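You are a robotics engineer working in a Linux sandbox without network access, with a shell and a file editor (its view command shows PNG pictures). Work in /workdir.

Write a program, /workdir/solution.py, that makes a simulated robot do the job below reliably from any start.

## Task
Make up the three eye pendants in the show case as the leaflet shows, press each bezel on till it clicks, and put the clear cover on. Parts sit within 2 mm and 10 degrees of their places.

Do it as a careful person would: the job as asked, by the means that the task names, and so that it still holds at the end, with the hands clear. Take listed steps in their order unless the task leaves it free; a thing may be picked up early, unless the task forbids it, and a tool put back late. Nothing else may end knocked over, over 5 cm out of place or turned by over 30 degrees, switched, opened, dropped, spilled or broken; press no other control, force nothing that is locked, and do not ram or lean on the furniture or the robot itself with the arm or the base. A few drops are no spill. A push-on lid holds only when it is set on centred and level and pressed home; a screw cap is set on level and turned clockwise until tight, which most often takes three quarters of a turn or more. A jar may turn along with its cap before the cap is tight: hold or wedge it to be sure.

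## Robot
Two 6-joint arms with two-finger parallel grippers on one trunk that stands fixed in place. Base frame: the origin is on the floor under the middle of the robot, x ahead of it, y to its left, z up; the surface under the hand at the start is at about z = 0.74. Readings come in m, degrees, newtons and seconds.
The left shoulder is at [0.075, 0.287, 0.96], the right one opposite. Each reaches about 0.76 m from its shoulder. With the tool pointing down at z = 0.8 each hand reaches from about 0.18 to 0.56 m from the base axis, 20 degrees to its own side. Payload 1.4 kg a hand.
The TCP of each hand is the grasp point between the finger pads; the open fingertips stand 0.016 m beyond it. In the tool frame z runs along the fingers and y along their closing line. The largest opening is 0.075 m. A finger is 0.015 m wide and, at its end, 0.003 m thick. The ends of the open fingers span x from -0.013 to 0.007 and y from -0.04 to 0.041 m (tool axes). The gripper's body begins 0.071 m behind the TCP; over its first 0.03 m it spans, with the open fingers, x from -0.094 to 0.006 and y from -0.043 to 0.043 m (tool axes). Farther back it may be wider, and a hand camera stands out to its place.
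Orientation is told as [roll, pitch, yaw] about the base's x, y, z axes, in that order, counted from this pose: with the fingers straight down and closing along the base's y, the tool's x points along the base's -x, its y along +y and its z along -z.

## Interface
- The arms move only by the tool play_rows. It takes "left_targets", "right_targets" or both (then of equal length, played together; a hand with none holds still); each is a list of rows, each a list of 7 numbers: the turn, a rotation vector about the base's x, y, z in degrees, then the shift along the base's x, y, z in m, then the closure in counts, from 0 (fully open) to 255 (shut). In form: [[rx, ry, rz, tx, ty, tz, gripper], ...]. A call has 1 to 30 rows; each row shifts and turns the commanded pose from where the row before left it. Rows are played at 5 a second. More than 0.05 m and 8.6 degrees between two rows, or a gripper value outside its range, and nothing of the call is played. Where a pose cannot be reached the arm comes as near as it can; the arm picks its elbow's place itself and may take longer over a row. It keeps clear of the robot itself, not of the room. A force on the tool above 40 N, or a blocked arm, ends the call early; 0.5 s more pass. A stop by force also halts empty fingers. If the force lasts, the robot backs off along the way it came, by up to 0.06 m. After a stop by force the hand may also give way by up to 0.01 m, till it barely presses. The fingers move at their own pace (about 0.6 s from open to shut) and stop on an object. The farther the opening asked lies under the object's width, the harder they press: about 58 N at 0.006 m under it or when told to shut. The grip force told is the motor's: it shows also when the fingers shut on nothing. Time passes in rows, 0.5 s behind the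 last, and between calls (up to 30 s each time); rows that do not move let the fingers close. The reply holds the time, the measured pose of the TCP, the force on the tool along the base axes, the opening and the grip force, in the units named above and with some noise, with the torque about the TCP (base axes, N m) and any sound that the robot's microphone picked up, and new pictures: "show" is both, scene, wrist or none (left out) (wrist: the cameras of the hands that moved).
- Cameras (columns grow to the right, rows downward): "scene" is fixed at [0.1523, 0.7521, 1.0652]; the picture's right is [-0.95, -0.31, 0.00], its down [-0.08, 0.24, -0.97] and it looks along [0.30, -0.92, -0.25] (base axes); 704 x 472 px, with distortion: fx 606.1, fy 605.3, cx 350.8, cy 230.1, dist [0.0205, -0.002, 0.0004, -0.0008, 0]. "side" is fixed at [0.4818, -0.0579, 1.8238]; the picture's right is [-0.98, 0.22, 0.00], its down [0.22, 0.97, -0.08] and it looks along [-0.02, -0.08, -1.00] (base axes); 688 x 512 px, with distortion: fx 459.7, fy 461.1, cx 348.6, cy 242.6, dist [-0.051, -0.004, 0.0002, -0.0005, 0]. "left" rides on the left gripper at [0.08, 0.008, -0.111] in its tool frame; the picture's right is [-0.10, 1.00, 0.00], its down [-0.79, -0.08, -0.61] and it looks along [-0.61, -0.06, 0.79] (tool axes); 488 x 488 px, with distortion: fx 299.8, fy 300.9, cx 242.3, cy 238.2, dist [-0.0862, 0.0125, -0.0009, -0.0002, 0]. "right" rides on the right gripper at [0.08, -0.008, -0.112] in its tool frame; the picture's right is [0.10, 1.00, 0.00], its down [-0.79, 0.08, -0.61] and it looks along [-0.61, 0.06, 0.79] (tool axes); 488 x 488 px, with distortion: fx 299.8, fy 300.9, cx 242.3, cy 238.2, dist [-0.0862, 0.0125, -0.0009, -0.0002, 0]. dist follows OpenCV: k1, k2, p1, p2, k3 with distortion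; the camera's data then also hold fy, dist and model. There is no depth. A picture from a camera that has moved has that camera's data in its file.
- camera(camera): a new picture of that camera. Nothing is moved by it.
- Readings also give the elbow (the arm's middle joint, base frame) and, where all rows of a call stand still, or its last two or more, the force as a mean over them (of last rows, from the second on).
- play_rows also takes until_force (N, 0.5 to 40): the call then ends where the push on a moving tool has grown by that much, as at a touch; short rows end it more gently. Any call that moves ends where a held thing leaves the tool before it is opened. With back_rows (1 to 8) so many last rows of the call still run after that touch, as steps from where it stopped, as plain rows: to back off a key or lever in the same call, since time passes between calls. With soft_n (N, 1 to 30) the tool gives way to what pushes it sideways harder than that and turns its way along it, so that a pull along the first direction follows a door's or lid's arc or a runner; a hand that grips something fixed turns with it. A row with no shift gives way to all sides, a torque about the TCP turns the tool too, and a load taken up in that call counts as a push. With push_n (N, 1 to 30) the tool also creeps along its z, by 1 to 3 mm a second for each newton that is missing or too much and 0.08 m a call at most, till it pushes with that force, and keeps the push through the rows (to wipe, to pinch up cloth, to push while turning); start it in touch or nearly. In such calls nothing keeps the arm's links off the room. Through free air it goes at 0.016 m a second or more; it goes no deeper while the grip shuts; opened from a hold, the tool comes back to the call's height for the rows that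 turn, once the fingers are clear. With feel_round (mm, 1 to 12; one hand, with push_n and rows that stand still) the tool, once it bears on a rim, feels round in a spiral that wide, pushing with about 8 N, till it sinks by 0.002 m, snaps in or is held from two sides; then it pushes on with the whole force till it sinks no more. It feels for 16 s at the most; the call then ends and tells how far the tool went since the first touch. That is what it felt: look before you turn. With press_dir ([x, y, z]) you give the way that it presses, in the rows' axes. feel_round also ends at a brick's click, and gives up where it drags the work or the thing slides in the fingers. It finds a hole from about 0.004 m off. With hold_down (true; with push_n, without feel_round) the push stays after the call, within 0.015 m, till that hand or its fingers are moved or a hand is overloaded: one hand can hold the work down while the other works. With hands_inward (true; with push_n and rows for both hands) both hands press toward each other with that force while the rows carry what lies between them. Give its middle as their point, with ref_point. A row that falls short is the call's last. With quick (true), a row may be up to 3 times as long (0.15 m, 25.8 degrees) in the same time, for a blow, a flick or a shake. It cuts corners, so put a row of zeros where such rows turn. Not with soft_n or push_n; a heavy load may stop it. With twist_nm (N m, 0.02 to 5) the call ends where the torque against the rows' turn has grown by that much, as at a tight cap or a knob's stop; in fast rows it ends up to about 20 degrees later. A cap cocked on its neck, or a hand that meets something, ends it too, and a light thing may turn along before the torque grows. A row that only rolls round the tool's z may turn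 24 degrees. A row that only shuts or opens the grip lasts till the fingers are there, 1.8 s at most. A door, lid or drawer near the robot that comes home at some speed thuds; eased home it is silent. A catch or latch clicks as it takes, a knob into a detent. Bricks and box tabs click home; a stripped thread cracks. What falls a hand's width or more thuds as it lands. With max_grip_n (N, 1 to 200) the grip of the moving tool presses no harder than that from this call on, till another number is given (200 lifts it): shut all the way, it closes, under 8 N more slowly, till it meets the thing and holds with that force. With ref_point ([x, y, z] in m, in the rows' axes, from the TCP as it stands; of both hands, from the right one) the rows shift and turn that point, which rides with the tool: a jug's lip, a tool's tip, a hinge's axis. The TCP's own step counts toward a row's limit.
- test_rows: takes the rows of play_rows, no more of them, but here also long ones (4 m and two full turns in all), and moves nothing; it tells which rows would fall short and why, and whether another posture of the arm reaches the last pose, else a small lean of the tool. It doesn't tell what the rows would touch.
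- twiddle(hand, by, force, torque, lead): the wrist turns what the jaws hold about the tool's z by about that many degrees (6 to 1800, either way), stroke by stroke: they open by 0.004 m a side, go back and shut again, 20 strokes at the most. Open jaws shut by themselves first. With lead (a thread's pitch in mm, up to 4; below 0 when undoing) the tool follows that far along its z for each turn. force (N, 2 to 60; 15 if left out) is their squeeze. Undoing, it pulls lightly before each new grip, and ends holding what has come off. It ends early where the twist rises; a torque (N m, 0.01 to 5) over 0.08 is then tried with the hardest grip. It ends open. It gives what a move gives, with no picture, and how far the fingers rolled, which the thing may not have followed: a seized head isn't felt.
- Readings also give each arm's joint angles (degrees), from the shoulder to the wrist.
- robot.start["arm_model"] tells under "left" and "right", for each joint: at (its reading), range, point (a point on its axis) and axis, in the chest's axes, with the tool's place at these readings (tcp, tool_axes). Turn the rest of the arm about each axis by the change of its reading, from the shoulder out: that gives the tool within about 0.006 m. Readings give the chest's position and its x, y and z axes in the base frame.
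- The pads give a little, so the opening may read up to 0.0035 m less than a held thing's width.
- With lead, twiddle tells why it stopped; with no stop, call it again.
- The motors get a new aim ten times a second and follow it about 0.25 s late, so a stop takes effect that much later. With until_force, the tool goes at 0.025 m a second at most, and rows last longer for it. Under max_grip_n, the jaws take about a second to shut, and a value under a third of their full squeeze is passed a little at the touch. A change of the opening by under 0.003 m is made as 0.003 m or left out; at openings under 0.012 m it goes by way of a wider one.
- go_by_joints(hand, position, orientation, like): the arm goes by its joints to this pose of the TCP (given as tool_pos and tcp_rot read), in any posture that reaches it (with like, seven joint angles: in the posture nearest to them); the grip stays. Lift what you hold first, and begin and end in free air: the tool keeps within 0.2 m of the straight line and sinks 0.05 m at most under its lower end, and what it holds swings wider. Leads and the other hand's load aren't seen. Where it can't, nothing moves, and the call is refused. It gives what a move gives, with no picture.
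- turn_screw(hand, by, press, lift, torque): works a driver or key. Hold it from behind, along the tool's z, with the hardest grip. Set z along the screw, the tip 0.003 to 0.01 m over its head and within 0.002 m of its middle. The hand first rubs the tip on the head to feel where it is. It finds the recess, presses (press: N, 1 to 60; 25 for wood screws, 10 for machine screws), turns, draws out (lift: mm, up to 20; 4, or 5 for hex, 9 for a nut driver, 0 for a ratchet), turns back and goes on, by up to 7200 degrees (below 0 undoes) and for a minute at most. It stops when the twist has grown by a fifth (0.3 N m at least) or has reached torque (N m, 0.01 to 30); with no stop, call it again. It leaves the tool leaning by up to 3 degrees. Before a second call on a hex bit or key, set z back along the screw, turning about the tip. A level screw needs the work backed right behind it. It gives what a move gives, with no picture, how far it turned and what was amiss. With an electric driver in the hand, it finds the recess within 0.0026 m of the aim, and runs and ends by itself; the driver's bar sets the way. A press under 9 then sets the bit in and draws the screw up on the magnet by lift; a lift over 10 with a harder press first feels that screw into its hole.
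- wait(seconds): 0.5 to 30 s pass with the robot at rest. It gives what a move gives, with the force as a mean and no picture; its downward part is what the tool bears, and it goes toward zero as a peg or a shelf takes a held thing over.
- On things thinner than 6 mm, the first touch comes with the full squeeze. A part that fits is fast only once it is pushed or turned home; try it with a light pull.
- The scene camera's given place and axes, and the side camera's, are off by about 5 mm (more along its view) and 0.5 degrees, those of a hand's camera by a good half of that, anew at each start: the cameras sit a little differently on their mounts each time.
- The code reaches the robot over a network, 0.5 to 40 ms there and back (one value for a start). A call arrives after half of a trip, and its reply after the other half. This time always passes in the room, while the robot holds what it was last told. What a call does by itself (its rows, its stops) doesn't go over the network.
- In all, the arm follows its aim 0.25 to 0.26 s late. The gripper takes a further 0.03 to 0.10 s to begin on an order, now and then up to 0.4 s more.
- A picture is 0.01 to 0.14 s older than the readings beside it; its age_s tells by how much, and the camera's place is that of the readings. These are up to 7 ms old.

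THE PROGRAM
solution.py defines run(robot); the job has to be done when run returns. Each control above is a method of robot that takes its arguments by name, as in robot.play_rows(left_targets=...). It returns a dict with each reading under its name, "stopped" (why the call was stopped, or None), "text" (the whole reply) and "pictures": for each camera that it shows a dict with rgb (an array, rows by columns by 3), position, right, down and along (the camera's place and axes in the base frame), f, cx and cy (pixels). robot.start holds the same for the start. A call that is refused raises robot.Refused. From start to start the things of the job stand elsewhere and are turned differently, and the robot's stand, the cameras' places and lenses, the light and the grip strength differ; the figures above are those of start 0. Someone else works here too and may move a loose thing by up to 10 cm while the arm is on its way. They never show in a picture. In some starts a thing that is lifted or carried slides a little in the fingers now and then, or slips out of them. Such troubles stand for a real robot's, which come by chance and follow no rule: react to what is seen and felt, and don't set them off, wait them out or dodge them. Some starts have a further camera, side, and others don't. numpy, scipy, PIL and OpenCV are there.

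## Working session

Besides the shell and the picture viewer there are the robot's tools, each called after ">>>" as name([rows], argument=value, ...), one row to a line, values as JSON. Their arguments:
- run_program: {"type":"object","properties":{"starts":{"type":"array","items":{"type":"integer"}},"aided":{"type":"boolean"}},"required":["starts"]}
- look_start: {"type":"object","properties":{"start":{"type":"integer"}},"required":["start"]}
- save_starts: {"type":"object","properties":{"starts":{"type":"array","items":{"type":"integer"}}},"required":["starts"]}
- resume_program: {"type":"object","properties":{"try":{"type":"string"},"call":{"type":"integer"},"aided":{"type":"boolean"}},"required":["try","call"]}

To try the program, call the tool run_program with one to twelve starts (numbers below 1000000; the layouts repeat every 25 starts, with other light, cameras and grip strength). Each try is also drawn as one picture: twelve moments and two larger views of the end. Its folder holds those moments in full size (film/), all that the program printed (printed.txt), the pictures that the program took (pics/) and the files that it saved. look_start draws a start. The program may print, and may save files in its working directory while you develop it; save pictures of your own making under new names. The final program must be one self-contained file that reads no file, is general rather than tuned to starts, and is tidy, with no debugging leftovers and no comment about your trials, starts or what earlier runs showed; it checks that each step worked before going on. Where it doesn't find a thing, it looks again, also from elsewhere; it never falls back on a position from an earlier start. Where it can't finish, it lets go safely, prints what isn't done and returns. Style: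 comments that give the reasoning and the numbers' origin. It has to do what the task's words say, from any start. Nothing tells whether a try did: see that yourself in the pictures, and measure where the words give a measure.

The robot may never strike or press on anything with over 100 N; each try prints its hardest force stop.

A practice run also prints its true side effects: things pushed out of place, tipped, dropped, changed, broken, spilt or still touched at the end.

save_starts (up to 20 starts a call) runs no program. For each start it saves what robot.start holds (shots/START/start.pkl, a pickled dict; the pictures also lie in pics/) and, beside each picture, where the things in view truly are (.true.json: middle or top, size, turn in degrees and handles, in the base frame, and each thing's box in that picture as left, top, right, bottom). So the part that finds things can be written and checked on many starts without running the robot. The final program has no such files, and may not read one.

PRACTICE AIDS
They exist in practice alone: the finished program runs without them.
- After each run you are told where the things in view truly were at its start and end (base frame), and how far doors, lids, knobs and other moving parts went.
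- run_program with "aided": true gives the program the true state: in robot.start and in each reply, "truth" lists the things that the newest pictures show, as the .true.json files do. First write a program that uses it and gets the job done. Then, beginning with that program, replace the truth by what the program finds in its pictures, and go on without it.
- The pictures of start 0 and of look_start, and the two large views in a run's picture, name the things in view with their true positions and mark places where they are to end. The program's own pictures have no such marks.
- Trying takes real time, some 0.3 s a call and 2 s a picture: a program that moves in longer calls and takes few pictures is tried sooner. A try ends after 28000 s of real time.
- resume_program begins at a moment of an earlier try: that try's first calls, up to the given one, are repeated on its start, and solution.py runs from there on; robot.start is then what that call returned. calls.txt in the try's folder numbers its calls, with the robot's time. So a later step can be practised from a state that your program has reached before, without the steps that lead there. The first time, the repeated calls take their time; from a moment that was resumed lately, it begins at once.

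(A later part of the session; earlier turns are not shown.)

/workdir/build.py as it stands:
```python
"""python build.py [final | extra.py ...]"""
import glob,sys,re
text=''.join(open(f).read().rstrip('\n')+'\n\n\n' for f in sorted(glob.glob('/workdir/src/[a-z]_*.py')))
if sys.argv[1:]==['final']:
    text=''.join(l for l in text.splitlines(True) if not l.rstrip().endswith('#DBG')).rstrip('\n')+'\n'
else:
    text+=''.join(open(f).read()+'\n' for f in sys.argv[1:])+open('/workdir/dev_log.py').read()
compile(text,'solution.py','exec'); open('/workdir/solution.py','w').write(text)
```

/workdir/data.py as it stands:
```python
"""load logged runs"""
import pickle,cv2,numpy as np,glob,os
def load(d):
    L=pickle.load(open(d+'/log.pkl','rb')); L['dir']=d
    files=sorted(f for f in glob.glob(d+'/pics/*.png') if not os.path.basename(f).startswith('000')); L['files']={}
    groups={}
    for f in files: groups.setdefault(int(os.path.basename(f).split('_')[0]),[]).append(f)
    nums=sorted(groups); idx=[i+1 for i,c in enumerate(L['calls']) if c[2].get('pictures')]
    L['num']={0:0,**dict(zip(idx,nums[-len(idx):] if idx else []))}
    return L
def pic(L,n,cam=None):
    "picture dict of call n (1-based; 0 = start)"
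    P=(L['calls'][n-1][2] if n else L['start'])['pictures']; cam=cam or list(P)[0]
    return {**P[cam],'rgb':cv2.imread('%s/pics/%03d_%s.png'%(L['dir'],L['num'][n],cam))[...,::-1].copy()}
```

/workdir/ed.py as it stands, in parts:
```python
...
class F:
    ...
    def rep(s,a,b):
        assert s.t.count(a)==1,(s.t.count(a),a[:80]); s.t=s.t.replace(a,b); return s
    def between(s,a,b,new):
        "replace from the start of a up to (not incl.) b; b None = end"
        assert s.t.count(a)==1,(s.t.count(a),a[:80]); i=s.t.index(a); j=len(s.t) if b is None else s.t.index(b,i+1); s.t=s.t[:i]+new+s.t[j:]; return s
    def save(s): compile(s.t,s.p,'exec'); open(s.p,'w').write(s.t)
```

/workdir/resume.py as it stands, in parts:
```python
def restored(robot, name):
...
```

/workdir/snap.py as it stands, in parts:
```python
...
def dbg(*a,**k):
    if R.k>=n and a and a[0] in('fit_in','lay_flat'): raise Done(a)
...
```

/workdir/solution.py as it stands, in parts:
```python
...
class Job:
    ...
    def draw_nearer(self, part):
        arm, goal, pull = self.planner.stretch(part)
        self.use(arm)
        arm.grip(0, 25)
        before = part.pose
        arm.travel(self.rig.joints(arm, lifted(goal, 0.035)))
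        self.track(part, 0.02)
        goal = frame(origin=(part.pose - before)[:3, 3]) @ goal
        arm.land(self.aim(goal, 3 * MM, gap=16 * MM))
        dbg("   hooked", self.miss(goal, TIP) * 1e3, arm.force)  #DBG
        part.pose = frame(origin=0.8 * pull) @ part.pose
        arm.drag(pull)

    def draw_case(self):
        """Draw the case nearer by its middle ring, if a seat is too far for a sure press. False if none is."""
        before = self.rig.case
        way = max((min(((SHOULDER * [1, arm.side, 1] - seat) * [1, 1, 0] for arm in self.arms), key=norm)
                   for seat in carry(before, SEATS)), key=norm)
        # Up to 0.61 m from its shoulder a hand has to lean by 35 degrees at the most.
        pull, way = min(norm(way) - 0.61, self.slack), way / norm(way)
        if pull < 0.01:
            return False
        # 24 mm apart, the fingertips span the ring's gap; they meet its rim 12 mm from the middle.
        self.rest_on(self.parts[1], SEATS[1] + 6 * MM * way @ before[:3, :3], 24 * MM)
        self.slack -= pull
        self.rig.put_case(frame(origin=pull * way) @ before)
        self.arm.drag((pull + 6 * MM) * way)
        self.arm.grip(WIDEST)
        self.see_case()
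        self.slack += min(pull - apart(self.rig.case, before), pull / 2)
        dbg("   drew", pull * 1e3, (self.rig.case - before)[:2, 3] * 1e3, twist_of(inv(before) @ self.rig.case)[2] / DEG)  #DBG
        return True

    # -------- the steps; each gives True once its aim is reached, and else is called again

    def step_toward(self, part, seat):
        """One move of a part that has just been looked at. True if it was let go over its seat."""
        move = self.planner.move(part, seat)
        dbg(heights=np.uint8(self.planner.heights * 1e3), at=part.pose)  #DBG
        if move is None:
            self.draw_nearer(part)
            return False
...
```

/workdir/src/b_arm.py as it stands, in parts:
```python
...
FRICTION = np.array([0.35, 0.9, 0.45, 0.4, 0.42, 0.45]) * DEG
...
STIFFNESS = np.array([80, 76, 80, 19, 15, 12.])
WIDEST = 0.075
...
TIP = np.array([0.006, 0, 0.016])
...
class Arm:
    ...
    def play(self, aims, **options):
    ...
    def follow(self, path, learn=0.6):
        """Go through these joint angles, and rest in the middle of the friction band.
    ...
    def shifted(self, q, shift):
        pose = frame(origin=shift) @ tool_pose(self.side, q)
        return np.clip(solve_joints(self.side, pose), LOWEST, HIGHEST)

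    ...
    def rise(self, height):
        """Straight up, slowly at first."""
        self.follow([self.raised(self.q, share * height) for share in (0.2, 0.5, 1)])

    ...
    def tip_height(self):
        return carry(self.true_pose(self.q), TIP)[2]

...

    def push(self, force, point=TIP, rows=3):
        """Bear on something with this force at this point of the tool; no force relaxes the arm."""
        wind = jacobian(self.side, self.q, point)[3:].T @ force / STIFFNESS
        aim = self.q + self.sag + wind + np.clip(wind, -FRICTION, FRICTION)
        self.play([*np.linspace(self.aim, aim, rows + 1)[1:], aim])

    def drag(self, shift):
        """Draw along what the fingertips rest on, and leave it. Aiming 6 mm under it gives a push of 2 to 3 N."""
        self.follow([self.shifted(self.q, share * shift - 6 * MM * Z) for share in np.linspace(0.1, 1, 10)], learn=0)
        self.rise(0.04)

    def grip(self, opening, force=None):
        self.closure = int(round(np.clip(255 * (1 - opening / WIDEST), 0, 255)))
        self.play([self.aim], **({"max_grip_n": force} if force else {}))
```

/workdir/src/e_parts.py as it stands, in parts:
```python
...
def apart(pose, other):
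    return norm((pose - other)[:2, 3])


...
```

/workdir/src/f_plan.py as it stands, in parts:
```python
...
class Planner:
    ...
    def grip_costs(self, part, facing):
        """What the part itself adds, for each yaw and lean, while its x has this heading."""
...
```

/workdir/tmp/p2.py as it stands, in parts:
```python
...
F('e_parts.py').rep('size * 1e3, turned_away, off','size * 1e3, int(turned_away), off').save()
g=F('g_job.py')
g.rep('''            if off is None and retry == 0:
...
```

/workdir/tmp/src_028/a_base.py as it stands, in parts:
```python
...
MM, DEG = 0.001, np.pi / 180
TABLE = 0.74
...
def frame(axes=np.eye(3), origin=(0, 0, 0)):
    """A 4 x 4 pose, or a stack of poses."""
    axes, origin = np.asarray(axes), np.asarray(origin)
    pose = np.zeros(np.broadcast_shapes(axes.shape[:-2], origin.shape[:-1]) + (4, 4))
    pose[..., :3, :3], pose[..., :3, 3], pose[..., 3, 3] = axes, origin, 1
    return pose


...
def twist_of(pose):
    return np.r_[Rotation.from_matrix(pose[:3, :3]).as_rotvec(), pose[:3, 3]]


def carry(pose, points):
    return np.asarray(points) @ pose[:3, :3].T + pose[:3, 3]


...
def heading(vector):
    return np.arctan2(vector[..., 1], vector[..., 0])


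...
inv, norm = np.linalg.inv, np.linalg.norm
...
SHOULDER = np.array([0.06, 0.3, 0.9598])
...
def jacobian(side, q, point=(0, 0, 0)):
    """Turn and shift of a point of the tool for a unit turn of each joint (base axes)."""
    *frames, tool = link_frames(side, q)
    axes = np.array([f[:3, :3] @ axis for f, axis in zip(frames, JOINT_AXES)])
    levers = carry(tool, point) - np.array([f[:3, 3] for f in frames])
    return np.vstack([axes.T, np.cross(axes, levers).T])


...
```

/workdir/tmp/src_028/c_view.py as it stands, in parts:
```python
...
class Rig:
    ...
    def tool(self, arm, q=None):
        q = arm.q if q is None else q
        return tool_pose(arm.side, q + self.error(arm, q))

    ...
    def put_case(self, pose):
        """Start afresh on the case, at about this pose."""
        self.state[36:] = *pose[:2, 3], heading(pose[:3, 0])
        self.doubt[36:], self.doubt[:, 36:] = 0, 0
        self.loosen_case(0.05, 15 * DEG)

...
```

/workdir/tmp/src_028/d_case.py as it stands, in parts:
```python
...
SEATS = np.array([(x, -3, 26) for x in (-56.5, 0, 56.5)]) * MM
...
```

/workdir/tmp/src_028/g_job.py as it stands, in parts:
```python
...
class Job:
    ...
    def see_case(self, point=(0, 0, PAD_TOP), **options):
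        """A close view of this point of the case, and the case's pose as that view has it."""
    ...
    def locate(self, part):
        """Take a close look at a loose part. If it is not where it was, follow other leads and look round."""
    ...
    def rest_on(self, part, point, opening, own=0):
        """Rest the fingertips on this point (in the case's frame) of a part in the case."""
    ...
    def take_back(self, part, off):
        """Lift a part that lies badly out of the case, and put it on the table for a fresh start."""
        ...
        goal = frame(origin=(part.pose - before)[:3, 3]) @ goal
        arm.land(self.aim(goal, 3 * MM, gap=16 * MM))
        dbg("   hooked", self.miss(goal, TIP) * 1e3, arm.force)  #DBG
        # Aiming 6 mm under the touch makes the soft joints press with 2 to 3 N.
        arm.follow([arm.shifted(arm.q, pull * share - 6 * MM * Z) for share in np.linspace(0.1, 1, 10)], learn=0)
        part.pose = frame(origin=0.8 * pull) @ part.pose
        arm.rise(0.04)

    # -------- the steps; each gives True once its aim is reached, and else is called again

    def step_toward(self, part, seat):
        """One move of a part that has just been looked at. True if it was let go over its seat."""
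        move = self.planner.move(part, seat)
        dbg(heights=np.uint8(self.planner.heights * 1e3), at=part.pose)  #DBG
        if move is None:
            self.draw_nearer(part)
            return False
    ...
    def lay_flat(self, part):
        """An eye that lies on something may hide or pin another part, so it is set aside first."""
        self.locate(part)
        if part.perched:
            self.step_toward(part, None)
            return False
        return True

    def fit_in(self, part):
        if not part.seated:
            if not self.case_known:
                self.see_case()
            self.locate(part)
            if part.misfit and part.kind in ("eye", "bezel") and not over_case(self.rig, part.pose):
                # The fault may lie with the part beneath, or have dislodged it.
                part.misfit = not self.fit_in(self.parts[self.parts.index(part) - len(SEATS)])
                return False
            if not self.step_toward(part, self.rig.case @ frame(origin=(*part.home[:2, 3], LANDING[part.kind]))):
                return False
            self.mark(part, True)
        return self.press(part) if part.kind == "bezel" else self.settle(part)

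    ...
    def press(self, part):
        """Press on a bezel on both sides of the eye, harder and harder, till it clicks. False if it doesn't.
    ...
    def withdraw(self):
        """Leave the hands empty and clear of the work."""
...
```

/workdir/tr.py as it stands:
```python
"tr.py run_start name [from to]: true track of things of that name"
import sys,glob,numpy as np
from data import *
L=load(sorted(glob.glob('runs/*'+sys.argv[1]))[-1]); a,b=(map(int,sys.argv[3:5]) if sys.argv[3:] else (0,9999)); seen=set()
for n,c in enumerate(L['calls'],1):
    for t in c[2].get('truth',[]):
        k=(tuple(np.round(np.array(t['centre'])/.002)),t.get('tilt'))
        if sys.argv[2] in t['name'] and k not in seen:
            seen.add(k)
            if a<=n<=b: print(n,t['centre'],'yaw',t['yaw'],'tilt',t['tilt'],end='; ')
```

```bash
cd /workdir && cat t66.py | head -20; python t66.py 032_start139 68 73; python - <<'E'
from data import *
L=load('runs/032_start139')
for n in (65,73,75,76):
    print(n,[(t['centre'],t['yaw'],t.get('size')) for t in L['calls'][n-1][2].get('truth',[]) if t['name']=='show case'])
E
cat snap.py resume.py
```

```text
"t66.py run_start a b: calls with joints"
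import sys,pickle,glob,numpy as np
L=pickle.load(open(glob.glob('runs/*'+sys.argv[1])[-1]+'/log.pkl','rb'))
np.set_printoptions(precision=3,suppress=True,linewidth=200)
for n in range(int(sys.argv[2]),int(sys.argv[3])+1):
    nm,k,r=L['calls'][n-1]
    if nm!='play_rows': print(n,nm); continue
    a='left' if 'left_targets' in k else 'right'; rows=np.array(k[a+'_targets'])
    print(n,a[0],len(rows),'sum',(rows[:,3:6].sum(0)*1e3).round(),'pos',r[a+'_tool_pos'],'q',np.delete(r[a+'_joint angles'],2).round(),'F',np.round(r[a+'_wrist_force']),'w',round(r[a+'_gripper_width']*1e3,1),r['stopped'] or '',r.get('heard') or '')
    if sys.argv[4:] and (r['stopped'] or 'reach' in r['text']): print('    ',[l for l in r['text'].split('\n') if ':' not in l[:22] or 'reach' in l][:3])
68 l 5 sum [-1.  1. -3.] pos [0.5631, -0.0361, 0.8058] q [34. 63. 52. 30. 91.  3.] F [-3.  2.  0.] w 24.5  
69 l 4 sum [ -5.   4. -22.] pos [0.5609, -0.0355, 0.7944] q [34. 64. 52. 29. 91.  3.] F [-4.  4.  0.] w 24.5  
70 l 12 sum [-30.  14.   6.] pos [0.5361, -0.0213, 0.7952] q [34. 54. 73. 16. 92.  3.] F [-1.  1.  2.] w 24.5  
71 l 5 sum [ 9. -4. 47.] pos [0.5356, -0.0204, 0.8322] q [34. 51. 70. 22. 92.  3.] F [-1.  1.  1.] w 24.5  
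72 l 1 sum [0. 0. 0.] pos [0.5355, -0.0205, 0.8324] q [34. 51. 70. 22. 92.  3.] F [-1.  0.  1.] w 75.1  
73 l 7 sum [-8. -2. 24.] pos [0.5272, -0.023, 0.8583] q [35. 56. 53. 43. 92.  3.] F [-3.  1. -0.] w 75.1  
65 [([0.568, -0.021, 0.755], 7.0, [0.192, 0.086, 0.03])]
73 [([0.564, -0.02, 0.755], 7.0, [0.192, 0.086, 0.03])]
75 [([0.564, -0.02, 0.755], 7.0, [0.192, 0.086, 0.03])]
76 [([0.564, -0.02, 0.755], 7.0, [0.192, 0.086, 0.03])]
"snap.py run_start n: replay the logged program till the step that begins at call n; save its state to tmp/state.pkl (use: build.py resume.py)"
import sys,glob,pickle,os,numpy as np
from data import *
d=glob.glob('/workdir/runs/*'+sys.argv[1])[-1]; n=int(sys.argv[2]); L=load(d)
src=open(d+'/solution.py').read().split('# ---- development only')[0]
class Done(BaseException): pass
class R:
    class Refused(Exception): pass
    start={**L['start'],'pictures':{c:pic(L,0,c) for c in('left','right')}}; k=0
    def __getattr__(s,name):
        def call(**kw):
            nm,_,r=L['calls'][R.k]; R.k+=1; assert nm==name,(R.k,nm,name)
            return {**r,'pictures':{c:pic(L,R.k,c) for c in r.get('pictures',{})}}
        return call
G={}
def dbg(*a,**k):
    if R.k>=n and a and a[0] in('fit_in','lay_flat'): raise Done(a)
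G['dbg']=dbg; exec(compile(src,'old','exec'),G); jobs=[]
init=G['Job'].__init__
def keep(s,r): jobs.append(s); init(s,r)
G['Job'].__init__=keep
try: G['run'](R())
except Done as e: step=e.args[0]
j=jobs[0]; plain=lambda o:{k:v for k,v in vars(o).items() if isinstance(v,(np.ndarray,np.generic,int,float,bool,list,str,type(None))) and k not in('arms','parts','failures')}
S=dict(job=plain(j),arm=j.arm.name,arms=[plain(a) for a in j.arms],rig=plain(j.rig),mounts=[j.rig.mounts[a] for a in j.arms],parts=[plain(p) for p in j.parts],planner=plain(j.planner),step=step)
pickle.dump(S,open('/workdir/tmp/state_%s_%d.pkl'%(sys.argv[1],R.k),'wb')); print('resume at call',R.k,step)
def restored(robot, name):
    import pickle
    S = pickle.load(open('/workdir/tmp/state_%s.pkl' % name, 'rb'))
    robot.start.setdefault('pictures', {})
    for c in ('left', 'right'):
        robot.start['pictures'].setdefault(c, dict(right=X, down=Y, along=Z, position=X))
    job = Job(robot)
    vars(job).update(S['job']); vars(job.rig).update(S['rig']); vars(job.planner).update(S['planner'])
    for a, s, m in zip(job.arms, S['arms'], S['mounts']):
        vars(a).update(s); job.rig.mounts[a] = m
    for p, s in zip(job.parts, S['parts']): vars(p).update(s)
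    job.arm = job.arms[S['arm'] == 'right']
    return job, [p.name for p in job.parts].index(S['step'][1])
def carry_on(job, k, last=10):
    try:
        for part in job.parts[k:last]: job.persist(job.fit_in, part)
        print('done')
    except Trouble as t: print('stopped', t)
```

```bash
cd /workdir && python snap.py 032_start139 63 && cat > e15.py <<'E'
def run(robot):
    job,k=restored(robot,'032_start139_63')
    def drag(self, shift, down):
        path=np.array([self.shifted(self.q, share * shift) for share in np.linspace(0, 1, 9)])
        force=-down*Z
        winds=np.array([jacobian(self.side, q, TIP)[3:].T @ force / STIFFNESS for q in path])
        aims=path+winds+self.sag
        aims[1:]+=np.clip(np.diff(path, axis=0) / (0.3 * DEG), -1, 1)*FRICTION
        self.play([aims[0],*aims,aims[-1]])
        dbg("   dragged", self.true_pose(self.q)[:3,3]*1e3, (self.tip_height()-TABLE)*1e3, self.force)
        self.push(0*Z); self.rise(0.04)
    for down,opening,wide in ((4,24,0),(8,24,0),(4,24,1)):
        before=job.rig.case
        way=(SHOULDER*[1,1,1]-before[:3,3])*[1,1,0]; way/=norm(way)
        job.rest_on(job.parts[1], SEATS[1] + 6 * MM * way @ before[:3, :3]*(1-wide), opening * MM)
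        if wide: job.arm.grip(46*MM); dbg('   opened',job.arm.opening*1e3)
        dbg("   from", job.rig.tool(job.arm)[:3,3]*1e3)
        drag(job.arm,(0.02+6*MM*(1-wide))*way,down)
        job.arm.grip(WIDEST); job.rig.put_case(job.rig.case); job.see_case()
        dbg("   drew", down, wide, (job.rig.case - before)[:2, 3] * 1e3, twist_of(inv(before) @ job.rig.case)[2] / DEG)
E
python build.py resume.py e15.py
```

```text
resume at call 63 ('fit_in', 'gold back')
```

>>> resume_program(try="032_start139", call=63, aided=true)

```text
start 139: the program ran to its end; ended at 337 s after 148 calls; force stops 0; side effects: pendant case is still touched; picture: runs/033_start139/film.png
truly, at the start (base frame, m): show case middle [0.568, -0.021, 0.755], turned 7.0 degrees; locket back middle [0.405, -0.026, 0.744], turned -128.0 degrees; locket eye middle [0.521, 0.23, 0.746], turned 18.0 degrees; locket back middle [0.72, -0.17, 0.744], turned 174.0 degrees; locket eye middle [0.638, 0.219, 0.746], turned -153.0 degrees; locket back middle [0.544, -0.218, 0.744], turned -159.0 degrees; locket eye middle [0.362, 0.126, 0.746], turned -96.0 degrees; case cover middle [0.529, 0.119, 0.766], turned 13.0 degrees; snap bezel middle [0.319, -0.185, 0.745], turned 32.0 degrees; snap bezel middle [0.523, -0.325, 0.745], turned -108.0 degrees; snap bezel middle [0.349, -0.297, 0.745], turned 112.0 degrees; clay horn middle [0.45, 0.53, 0.76], turned -90.0 degrees; clay horn middle [0.508, 0.53, 0.76], turned -90.0 degrees; drying board middle [0.46, 0.285, 0.747], turned -90.0 degrees; dragon eye middle [0.45, 0.655, 0.75], turned -65.0 degrees; clay horn middle [0.566, 0.53, 0.76], turned -90.0 degrees
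truly, at the end (base frame, m): show case middle [0.303, 0.342, 0.975], turned 52.0 degrees; locket back middle [0.405, -0.026, 0.744], turned -128.0 degrees; locket eye middle [0.521, 0.23, 0.746], turned 18.0 degrees; locket back middle [0.72, -0.17, 0.744], turned 174.0 degrees; locket eye middle [0.638, 0.219, 0.746], turned -153.0 degrees; locket back middle [0.544, -0.218, 0.744], turned -159.0 degrees; locket eye middle [0.362, 0.126, 0.746], turned -96.0 degrees; case cover middle [0.529, 0.119, 0.766], turned 13.0 degrees; snap bezel middle [0.319, -0.185, 0.745], turned 32.0 degrees; snap bezel middle [0.523, -0.325, 0.745], turned -108.0 degrees; snap bezel middle [0.349, -0.297, 0.745], turned 112.0 degrees; drying board middle [0.46, 0.285, 0.747], turned -90.0 degrees; clay horn middle [0.45, 0.53, 0.76], turned -90.0 degrees; clay horn middle [0.508, 0.53, 0.76], turned -90.0 degrees; clay horn middle [0.566, 0.53, 0.76], turned -90.0 degrees; dragon eye middle [0.45, 0.655, 0.75], turned -65.0 degrees
CRASH se Lost("the show case is nowhere to be seen")
<run_path>.Lost: the show case is nowhere to be seen
```

```bash
cd /workdir && grep -E "drew|dragged|from|opened|rests" runs/033_start139/out.txt; python tr.py 033_start139 'show case' 0 30 | cut -c1-700
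```

```text
7    rests [-0.52 -0.64 -0.22] [-2.9  2.6  2. ] left 330.0 30.0
7    from [562.11  -4.1  782.4 ]
8    dragged [551.6    1.37 782.91] 26.21 [ 3.9 -1.5  2. ]
13    drew 4 0 [-2.6  -0.18] -0.26
21    rests [-0.15 -1.72  1.38] [-2.2  1.5  0.5] left 330.0 30.0
21    from [561.56  -1.72 784.39]
22    dragged [551.49   1.71 781.17] 24.52 [ 4.3 -1.9  2.4]
27    drew 8 0 [-0.75  0.4 ] 0.04
34    rests [ 0.04 -0.8  -0.61] [-1.6  1.2  2.7] left 330.0 30.0
35    opened 35.0
35    from [566.38  -3.56 783.56]
36    dragged [559.5   -1.28 784.19] 27.49 [ 4.6 -2.9  1.5]
1 [0.568, -0.021, 0.755] yaw 7.0 tilt 0; 8 [0.566, -0.02, 0.755] yaw 7.0 tilt 0; 
```

```bash
cd /workdir && python - <<'E'
from ed import F
F('g_job.py').between('    def draw_case(self):','    # -------- the steps;','''    def draw_case(self):
        """Draw the empty case nearer, if a seat is too far for a sure press. False if none is."""
        before, middle = self.rig.case, self.parts[1]
        way = max((min(((SHOULDER * [1, arm.side, 1] - seat) * [1, 1, 0] for arm in self.arms), key=norm)
                   for seat in carry(before, SEATS)), key=norm)
        # Up to 0.61 m from its shoulder a hand has to lean by 35 degrees at the most.
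        pull = min(norm(way) - 0.61, self.slack) * way / norm(way)
        if norm(pull) < 0.01:
            return False
        # Spread inside the middle ring, beside its gap, the jaws stop at 35 mm and have a firm hold.
        self.rest_on(middle, SEATS[1], 24 * MM, self.planner.grip_costs(middle, heading(before[:3, 0])))
        self.slack -= norm(pull)
        try:
            self.arm.grip(46 * MM)
            dbg("   spread", self.arm.opening * 1e3)  #DBG
            if self.arm.opening < 39 * MM:
                self.rig.put_case(frame(origin=pull) @ before)
                self.arm.drag(pull)
        finally:
            self.arm.grip(24 * MM)
        self.arm.rise(0.04)
        self.arm.grip(WIDEST)
        self.see_case()
        self.slack += min(norm(pull) - apart(self.rig.case, before), norm(pull) / 2)
        dbg("   drew", pull * 1e3, (self.rig.case - before)[:2, 3] * 1e3, twist_of(inv(before) @ self.rig.case)[2] / DEG)  #DBG
        return True

''').rep('''        arm.drag(pull)

    def draw_case''','''        arm.drag(pull, 6 * MM)      # that gives a push of 2 to 3 N
        arm.rise(0.04)

    def draw_case''').save()
F('b_arm.py').between('    def drag(self, shift):','    def grip(','''    def drag(self, shift, under=0):
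        """Draw something along the table, aiming this far under the hand's height."""
        self.follow([self.shifted(self.q, share * shift - under * Z) for share in np.linspace(0.1, 1, 10)], learn=0)

''').save()
E
cat > e15.py <<'E'
def run(robot):
    job,k=restored(robot,'032_start139_63')
    for _ in range(3):
        if not job.draw_case(): break
    job.withdraw()
E
python build.py resume.py e15.py
```

```text
(no output)
```

>>> resume_program(try="032_start139", call=63, aided=true)

```text
start 139: the program ran to its end; ended at 157 s after 38 calls; force stops 0; side effects: none; picture: runs/034_start139/film.png
truly, at the start (base frame, m): show case middle [0.568, -0.021, 0.755], turned 7.0 degrees; locket back middle [0.405, -0.026, 0.744], turned -128.0 degrees; locket eye middle [0.521, 0.23, 0.746], turned 18.0 degrees; locket back middle [0.72, -0.17, 0.744], turned 174.0 degrees; locket eye middle [0.638, 0.219, 0.746], turned -153.0 degrees; locket back middle [0.544, -0.218, 0.744], turned -159.0 degrees; locket eye middle [0.362, 0.126, 0.746], turned -96.0 degrees; case cover middle [0.529, 0.119, 0.766], turned 13.0 degrees; snap bezel middle [0.319, -0.185, 0.745], turned 32.0 degrees; snap bezel middle [0.523, -0.325, 0.745], turned -108.0 degrees; snap bezel middle [0.349, -0.297, 0.745], turned 112.0 degrees; clay horn middle [0.45, 0.53, 0.76], turned -90.0 degrees; clay horn middle [0.508, 0.53, 0.76], turned -90.0 degrees; drying board middle [0.46, 0.285, 0.747], turned -90.0 degrees; dragon eye middle [0.45, 0.655, 0.75], turned -65.0 degrees; clay horn middle [0.566, 0.53, 0.76], turned -90.0 degrees
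truly, at the end (base frame, m): show case middle [0.569, -0.021, 0.755], turned 7.0 degrees; locket back middle [0.405, -0.026, 0.744], turned -128.0 degrees; locket eye middle [0.521, 0.23, 0.746], turned 18.0 degrees; locket back middle [0.72, -0.17, 0.744], turned 174.0 degrees; locket eye middle [0.638, 0.219, 0.746], turned -153.0 degrees; locket back middle [0.544, -0.218, 0.744], turned -159.0 degrees; locket eye middle [0.362, 0.126, 0.746], turned -96.0 degrees; case cover middle [0.529, 0.119, 0.766], turned 13.0 degrees; snap bezel middle [0.319, -0.185, 0.745], turned 32.0 degrees; snap bezel middle [0.523, -0.325, 0.745], turned -108.0 degrees; snap bezel middle [0.349, -0.297, 0.745], turned 112.0 degrees; drying board middle [0.46, 0.285, 0.747], turned -90.0 degrees; clay horn middle [0.45, 0.53, 0.76], turned -90.0 degrees; clay horn middle [0.508, 0.53, 0.76], turned -90.0 degrees; clay horn middle [0.566, 0.53, 0.76], turned -90.0 degrees; dragon eye middle [0.45, 0.655, 0.75], turned -65.0 degrees
```

```bash
cd /workdir && grep -E "drew|spread|rests" runs/034_start139/out.txt; python t66.py 034_start139 5 12
```

```text
5    rests [ 1.34 -0.22 -0.94] [-3.6  3.3  1.6] left 320.0 30.0
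6    spread 45.6
11    drew [-28.29  14.89   0.  ] [-0.26  0.14] -0.08
19    rests [ 0.75 -1.44 -1.07] [-4.   2.5  1.8] left 320.0 30.0
20    spread 45.9
25    drew [-21.25  11.19   0.  ] [0.27 0.22] 0.05
31    rests [ 0.23 -0.94 -0.75] [-1.1  0.3  0.8] left 320.0 30.0
32    spread 46.2
37    drew [-10.63   5.59   0.  ] [0.19 0.24] 0.04
5 l 4 sum [ -6.   4. -27.] pos [0.5684, -0.0378, 0.7943] q [33. 68. 46. 33. 86. -6.] F [-4.  3.  2.] w 24.5  
6 l 1 sum [0. 0. 0.] pos [0.5702, -0.0385, 0.7978] q [33. 67. 46. 32. 86. -6.] F [-5.  4.  2.] w 45.6  
7 l 1 sum [0. 0. 0.] pos [0.5693, -0.0398, 0.7946] q [33. 68. 45. 33. 86. -6.] F [-0.  1.  2.] w 24.5  
8 l 5 sum [ 5. -4. 54.] pos [0.5687, -0.0393, 0.8282] q [33. 66. 41. 39. 86. -6.] F [ 3. -1.  0.] w 24.5  
9 l 1 sum [0. 0. 0.] pos [0.5686, -0.0392, 0.832] q [33. 66. 41. 39. 86. -6.] F [-2.  2. -1.] w 75.1  
10 l 5 sum [-36.  15.  55.] pos [0.532, -0.0249, 0.8905] q [35. 57. 42. 51. 91.  3.] F [-4.  2. -1.] w 75.1  
11 camera
12 l 1 sum [0. 0. 0.] pos [0.5319, -0.0258, 0.8916] q [35. 57. 42. 51. 91.  3.] F [-2.  2. -1.] w 24.1  
```

```bash
cd /workdir && cat > e15.py <<'E'
def run(robot):
    job,k=restored(robot,'032_start139_63')
    def drag(self, shift, down, pull):
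        path=np.array([self.shifted(self.q, share * shift) for share in np.linspace(0, 1, 9)])
        force=-down*Z+pull*shift/norm(shift)
        winds=np.array([jacobian(self.side, q, TIP)[3:].T @ force / STIFFNESS for q in path])
        aims=path+winds+self.sag
        aims[1:]+=np.clip(np.diff(path, axis=0) / (0.3 * DEG), -1, 1)*FRICTION
        self.play([aims[0],*aims,aims[-1]])
        dbg("   dragged", self.true_pose(self.q)[:3,3]*1e3, (self.tip_height()-TABLE)*1e3, self.force)
        self.push(0*Z); self.rise(0.04)
    for down,pull,opening in ((3,6,24),(5,9,24),(3,6,32)):
        before=job.rig.case
        way=(SHOULDER*[1,1,1]-before[:3,3])*[1,1,0]; way/=norm(way)
        job.rest_on(job.parts[1], SEATS[1] + 6 * MM * way @ before[:3, :3]*(opening<30), 24 * MM, job.planner.grip_costs(job.parts[1], heading(before[:3, 0])))
        if opening>30: job.arm.grip(opening*MM); dbg('   opened',job.arm.opening*1e3)
        dbg("   from", job.rig.tool(job.arm)[:3,3]*1e3, job.arm.force)
        drag(job.arm,0.026*way,down,pull)
        job.arm.grip(24*MM); job.arm.rise(0.01)
        job.arm.grip(WIDEST); job.rig.put_case(job.rig.case); job.see_case()
        dbg("   drew", down, pull, (job.rig.case - before)[:2, 3] * 1e3, twist_of(inv(before) @ job.rig.case)[2] / DEG)
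E
python build.py resume.py e15.py
```

```text
(no output)
```

>>> resume_program(try="032_start139", call=63, aided=true)

```text
start 139: the program ran to its end; ended at 170 s after 45 calls; force stops 0; side effects: none; picture: runs/035_start139/film.png
truly, at the start (base frame, m): show case middle [0.568, -0.021, 0.755], turned 7.0 degrees; locket back middle [0.405, -0.026, 0.744], turned -128.0 degrees; locket eye middle [0.521, 0.23, 0.746], turned 18.0 degrees; locket back middle [0.72, -0.17, 0.744], turned 174.0 degrees; locket eye middle [0.638, 0.219, 0.746], turned -153.0 degrees; locket back middle [0.544, -0.218, 0.744], turned -159.0 degrees; locket eye middle [0.362, 0.126, 0.746], turned -96.0 degrees; case cover middle [0.529, 0.119, 0.766], turned 13.0 degrees; snap bezel middle [0.319, -0.185, 0.745], turned 32.0 degrees; snap bezel middle [0.523, -0.325, 0.745], turned -108.0 degrees; snap bezel middle [0.349, -0.297, 0.745], turned 112.0 degrees; clay horn middle [0.45, 0.53, 0.76], turned -90.0 degrees; clay horn middle [0.508, 0.53, 0.76], turned -90.0 degrees; drying board middle [0.46, 0.285, 0.747], turned -90.0 degrees; dragon eye middle [0.45, 0.655, 0.75], turned -65.0 degrees; clay horn middle [0.566, 0.53, 0.76], turned -90.0 degrees
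truly, at the end (base frame, m): show case middle [0.534, -0.005, 0.755], turned 5.0 degrees; locket back middle [0.405, -0.026, 0.744], turned -128.0 degrees; locket eye middle [0.521, 0.23, 0.746], turned 18.0 degrees; locket back middle [0.72, -0.17, 0.744], turned 174.0 degrees; locket eye middle [0.638, 0.219, 0.746], turned -153.0 degrees; locket back middle [0.544, -0.218, 0.744], turned -159.0 degrees; locket eye middle [0.362, 0.126, 0.746], turned -96.0 degrees; case cover middle [0.529, 0.119, 0.766], turned 13.0 degrees; snap bezel middle [0.319, -0.185, 0.745], turned 32.0 degrees; snap bezel middle [0.523, -0.325, 0.745], turned -108.0 degrees; snap bezel middle [0.349, -0.297, 0.745], turned 112.0 degrees; leaflet middle [0.803, 0.102, 0.873], turned -92.0 degrees; drying board middle [0.46, 0.285, 0.747], turned -90.0 degrees
```

```bash
cd /workdir && grep -E "drew|dragged|from|opened|rests" runs/035_start139/out.txt; python tr.py 035_start139 'show case' 0 60 | cut -c1-700
```

```text
7    rests [-0.31 -0.65 -0.07] [-0.4  0.7  0.4] left 320.0 30.0
7    from [563.13  -4.64 783.56] [-0.4  0.7  0.4]
8    dragged [542.52   6.17 781.67] 24.84 [ 4.4 -2.5  3.1]
15    drew 3 6 [-13.13   2.7 ] -1.11
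21    rests [-0.64 -0.71 -0.99] [-2.3  1.3  1.8] left 320.0 30.0
21    from [550.72   0.9  782.32] [-2.3  1.3  1.8]
22    dragged [531.09   9.48 780.02] 23.18 [ 5.6 -3.6  5.4]
29    drew 5 9 [-10.3    4.12] -0.72
36    rests [-0.82  0.43 -0.48] [-3.1  2.   0.9] left 320.0 30.0
37    opened 32.0
37    from [545.27   1.91 782.58] [-2.4  0.8  0.2]
38    dragged [525.72  12.02 782.05] 25.24 [ 3.5 -2.8  3.8]
45    drew 3 6 [-11.97   6.56] -0.73
1 [0.568, -0.021, 0.755] yaw 7.0 tilt 0; 8 [0.555, -0.017, 0.755] yaw 6.0 tilt 0; 22 [0.546, -0.012, 0.755] yaw 6.0 tilt 0; 24 [0.545, -0.012, 0.755] yaw 6.0 tilt 0; 38 [0.534, -0.005, 0.755] yaw 5.0 tilt 0; 
```

```bash
cd /workdir && python - <<'E'
from ed import F
F('g_job.py').between('    def draw_case(self):','    # -------- the steps;','''    def draw_case(self):
        """Draw the case nearer by its middle ring, if a seat is too far for a sure press. False if none is."""
        before, middle = self.rig.case, self.parts[1]
        way = max((min(((SHOULDER * [1, arm.side, 1] - seat) * [1, 1, 0] for arm in self.arms), key=norm)
                   for seat in carry(before, SEATS)), key=norm)
        # Up to 0.61 m from its shoulder a hand has to lean by 35 degrees at the most.
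        pull, way = min(norm(way) - 0.61, self.slack), way / norm(way)
        if pull < 0.012:
            return False
        self.rest_on(middle, SEATS[1] + 6 * MM * way @ before[:3, :3], 24 * MM,
                     self.planner.grip_costs(middle, heading(before[:3, 0])))
        self.slack -= pull
        self.rig.put_case(frame(origin=pull * way) @ before)
        # 3 N keep the fingertips from riding up over the ring, and then the case slides at some 6 N.
        # Play and friction take up the first 10 mm.
        self.arm.drag((pull + 10 * MM) * way, 6 * way - 3 * Z)
        self.arm.grip(WIDEST)
        self.see_case()
        self.slack += min(pull - apart(self.rig.case, before), pull / 2)
        dbg("   drew", pull * 1e3, (self.rig.case - before)[:2, 3] * 1e3, twist_of(inv(before) @ self.rig.case)[2] / DEG)  #DBG
        return True

''').rep('''        arm.drag(pull, 6 * MM)      # that gives a push of 2 to 3 N
        arm.rise(0.04)
''','''        arm.drag(pull, -1 * Z)
''').rep('''                part.misfit = not self.fit_in(self.parts[self.parts.index(part) - len(SEATS)])
''','''                part.misfit = not self.fit_in(self.parts[self.parts.index(part) - len(SEATS)])
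''').rep('''            self.locate(part)
            if part.misfit and part.kind in''','''            try:
                self.locate(part)
            except Lost:
                if not part.misfit or part.kind == "eye":
                    raise
                # It was let go over its seat and shows nowhere else, so the jaws feel for it there.
                self.take_back(part, np.zeros(3))
                return False
            if part.misfit and part.kind in''').save()
F('b_arm.py').between('    def push(self,','    def grip(','''    def wind(self, q, force):
        """How far the aims have to lie beyond the joints for this force at the fingertips."""
        return jacobian(self.side, q, TIP)[3:].T @ force / STIFFNESS

    def push(self, force, rows=3):
        """Bear on something with this force; no force relaxes the arm."""
        wind = self.wind(self.q, force)
        aim = self.q + self.sag + wind + np.clip(wind, -FRICTION, FRICTION)
        self.play([*np.linspace(self.aim, aim, rows + 1)[1:], aim])

    def drag(self, shift, force):
        """Draw along what the fingertips rest on, bearing on it with this force, and leave it."""
        path = [self.shifted(self.q, share * shift) for share in np.linspace(0, 1, 10)]
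        self.follow([q + self.wind(q, force) for q in path], learn=0)
        self.rise(0.04)

''').save()
E
grep -n "push(" src/*.py; cat src/a_base.py; cat dev_log.py; cat build.py; python build.py
```

```text
src/b_arm.py:180:    def push(self, force, rows=3):
src/g_job.py:438:            self.arm.push(force * way - 3 * Z, rows=2)
src/g_job.py:442:        self.arm.push(0 * Z)
src/g_job.py:606:            self.arm.push(force * ((0.3, 0.2)[part.presses - 1] * level(self.arm.q[0]) - Z), rows=2)
src/g_job.py:610:        self.arm.push(0 * Z)
src/g_job.py:619:        arm.push(0 * Z)
"""Make up three eye pendants in the show case and put its cover on."""
import functools

import cv2
import numpy as np
from scipy import ndimage
from scipy.spatial.transform import Rotation

MM, DEG = 0.001, np.pi / 180
TABLE = 0.74
X, Y, Z = np.eye(3)


class Trouble(Exception):
    """A step did not come off; the message says what was seen or felt."""


class Lost(Trouble):
    """A thing was looked for from all round, in vain."""


# ---------------------------------------------------------------- geometry

def turn(axis, angle):
    """Rotation matrix about a unit axis; a stack of them for an array of angles."""
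    cross = np.cross(np.eye(3), axis)
    angle = np.asarray(angle, float)[..., None, None]
    return np.eye(3) + np.sin(angle) * cross + (1 - np.cos(angle)) * (cross @ cross)


def frame(axes=np.eye(3), origin=(0, 0, 0)):
    """A 4 x 4 pose, or a stack of poses."""
    axes, origin = np.asarray(axes), np.asarray(origin)
    pose = np.zeros(np.broadcast_shapes(axes.shape[:-2], origin.shape[:-1]) + (4, 4))
    pose[..., :3, :3], pose[..., :3, 3], pose[..., 3, 3] = axes, origin, 1
    return pose


def small(twist):
    """The pose that turns by twist[:3] and shifts by twist[3:]."""
    return frame(cv2.Rodrigues(np.array(twist[:3], float))[0], twist[3:])


def twist_of(pose):
    return np.r_[Rotation.from_matrix(pose[:3, :3]).as_rotvec(), pose[:3, 3]]


def carry(pose, points):
    return np.asarray(points) @ pose[:3, :3].T + pose[:3, 3]


def wrap(angle, period=2 * np.pi):
    return (angle + period / 2) % period - period / 2


def heading(vector):
    return np.arctan2(vector[..., 1], vector[..., 0])


def level(angle):
    """The level unit vector with this heading."""
    return np.stack([np.cos(angle), np.sin(angle), np.zeros_like(angle)], -1)


def hand_axes(yaw, lean):
    """Tool axes with a level closing line and the fingers leaning out along the heading yaw."""
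    return turn(Z, yaw) @ turn(Y, np.pi - np.asarray(lean))


inv, norm = np.linalg.inv, np.linalg.norm

# ---------------------------------------------------------------- the arm's links

# Link lengths and ranges are those of robot.start["arm_model"].
SHOULDER = np.array([0.06, 0.3, 0.9598])
JOINT_AXES = [Z, Y, Y, Y, X, Z]
LINKS = np.array([[0.02, 0, 0], [0, 0, 0.264], [-0.0602, 0, 0.245], [0, 0, 0.074],
                  [0, 0, 0], [0.044, 0, 0.1662]])
# The ranges are cut short by the few degrees that friction and a press add to a motor's aim. The elbow
# stays bent by 22 degrees: that costs 10 mm of reach, and a straighter one reads friction as a large force.
LOWEST = np.array([-100, -30, 36, -78, -75, -110]) * DEG
HIGHEST = np.array([100, 110, 165, 82, 75, 110]) * DEG


def link_frames(side, q):
    """The frame behind each of the six joints, and the tool's."""
    axes, origin, frames = np.eye(3), SHOULDER * [1, side, 1], []
    for axis, angle, link in zip(JOINT_AXES, q, LINKS):
        axes = axes @ turn(axis, angle)
        frames.append(frame(axes, origin))
        origin = origin + axes @ link
    return frames + [frame(axes, origin)]


def tool_pose(side, q):
    return link_frames(side, q)[-1]


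def jacobian(side, q, point=(0, 0, 0)):
    """Turn and shift of a point of the tool for a unit turn of each joint (base axes)."""
    *frames, tool = link_frames(side, q)
    axes = np.array([f[:3, :3] @ axis for f, axis in zip(frames, JOINT_AXES)])
    levers = carry(tool, point) - np.array([f[:3, 3] for f in frames])
    return np.vstack([axes.T, np.cross(axes, levers).T])


def solve_joints(side, pose):
    """Joint angles for a tool pose or a stack of them.

    A pose too far away gives the nearest one, with the elbow just outside its range.
    """
    axes = pose[..., :3, :3]
    wrist = pose[..., :3, 3] - axes @ LINKS[5] - SHOULDER * [1, side, 1]
    swing = heading(wrist)
    axes = turn(Z, -swing) @ axes
    tilt = -np.arcsin(np.clip(axes[..., 1, 2], -1, 1))
    pitch = np.arctan2(axes[..., 0, 2], axes[..., 2, 2]) % (2 * np.pi)
    roll = heading((turn(X, -tilt) @ turn(Y, -pitch) @ axes)[..., 0])
    out = norm(wrist[..., :2], axis=-1) - LINKS[0, 0] - LINKS[3, 2] * np.sin(pitch)
    up = wrist[..., 2] - LINKS[3, 2] * np.cos(pitch)
    upper, fore = LINKS[1, 2], norm(LINKS[2])
    cosine = (out**2 + up**2 - upper**2 - fore**2) / (2 * upper * fore)
    bend = np.arccos(np.clip(cosine, -1, np.cos(22 * DEG)))
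    lift = np.arctan2(out, up) - np.arctan2(fore * np.sin(bend), upper + fore * np.cos(bend))
    elbow = bend + np.arctan2(-LINKS[2, 0], LINKS[2, 2])
    return np.stack([swing, lift, elbow, pitch - lift - elbow, tilt, roll], -1)


def in_range(q):
    return ((q >= LOWEST) & (q <= HIGHEST)).all(-1)




# ---- development only
import pickle, time
NOTES = []
class Logged:
    def __init__(s, robot):
        s.robot, s.start, s.Refused, s.calls = robot, robot.start, robot.Refused, []
    def __getattr__(s, name):
        def call(**k):
            if len(s.calls) > 1200 or sum(1 for n in NOTES if n[1][:1] == ('TROUBLE',)) > 15: raise RuntimeError('dev cap')
            r = getattr(s.robot, name)(**k)
            s.calls.append((name, k, {**r, 'pictures': {c: {a: b for a, b in p.items() if a != 'rgb'} for c, p in r.get('pictures', {}).items()}}))
            return r
        return call
def dbg(*a, **k):
    NOTES.append((len(ROBOT.calls) if ROBOT else 0, a, k))
    if a:
        with np.printoptions(precision=2, suppress=True, linewidth=200):
            print(len(ROBOT.calls) if ROBOT else 0, *[round(float(x), 2) if isinstance(x, (float, np.floating)) else x for x in a], file=OUT, flush=True)
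ROBOT = None
OUT = None
_run = run
def run(robot):
    global ROBOT, OUT
    ROBOT = Logged(robot); OUT = open('out.txt', 'w'); t = time.process_time()
    try: _run(ROBOT)
    except Exception:
        import traceback; dbg('CRASH', traceback.format_exc()); print('CRASH', traceback.format_exc()[-100:])
    finally:
        dbg('cpu', time.process_time() - t)
        pickle.dump(dict(start={**robot.start, 'pictures': {c: {a: b for a, b in p.items() if a != 'rgb'} for c, p in robot.start['pictures'].items()}}, calls=ROBOT.calls, notes=NOTES), open('log.pkl', 'wb'))
"""python build.py [final | extra.py ...]"""
import glob,sys,re
text=''.join(open(f).read().rstrip('\n')+'\n\n\n' for f in sorted(glob.glob('/workdir/src/[a-z]_*.py')))
if sys.argv[1:]==['final']:
    text=''.join(l for l in text.splitlines(True) if not l.rstrip().endswith('#DBG')).rstrip('\n')+'\n'
else:
    text+=''.join(open(f).read()+'\n' for f in sys.argv[1:])+open('/workdir/dev_log.py').read()
compile(text,'solution.py','exec'); open('/workdir/solution.py','w').write(text)
```

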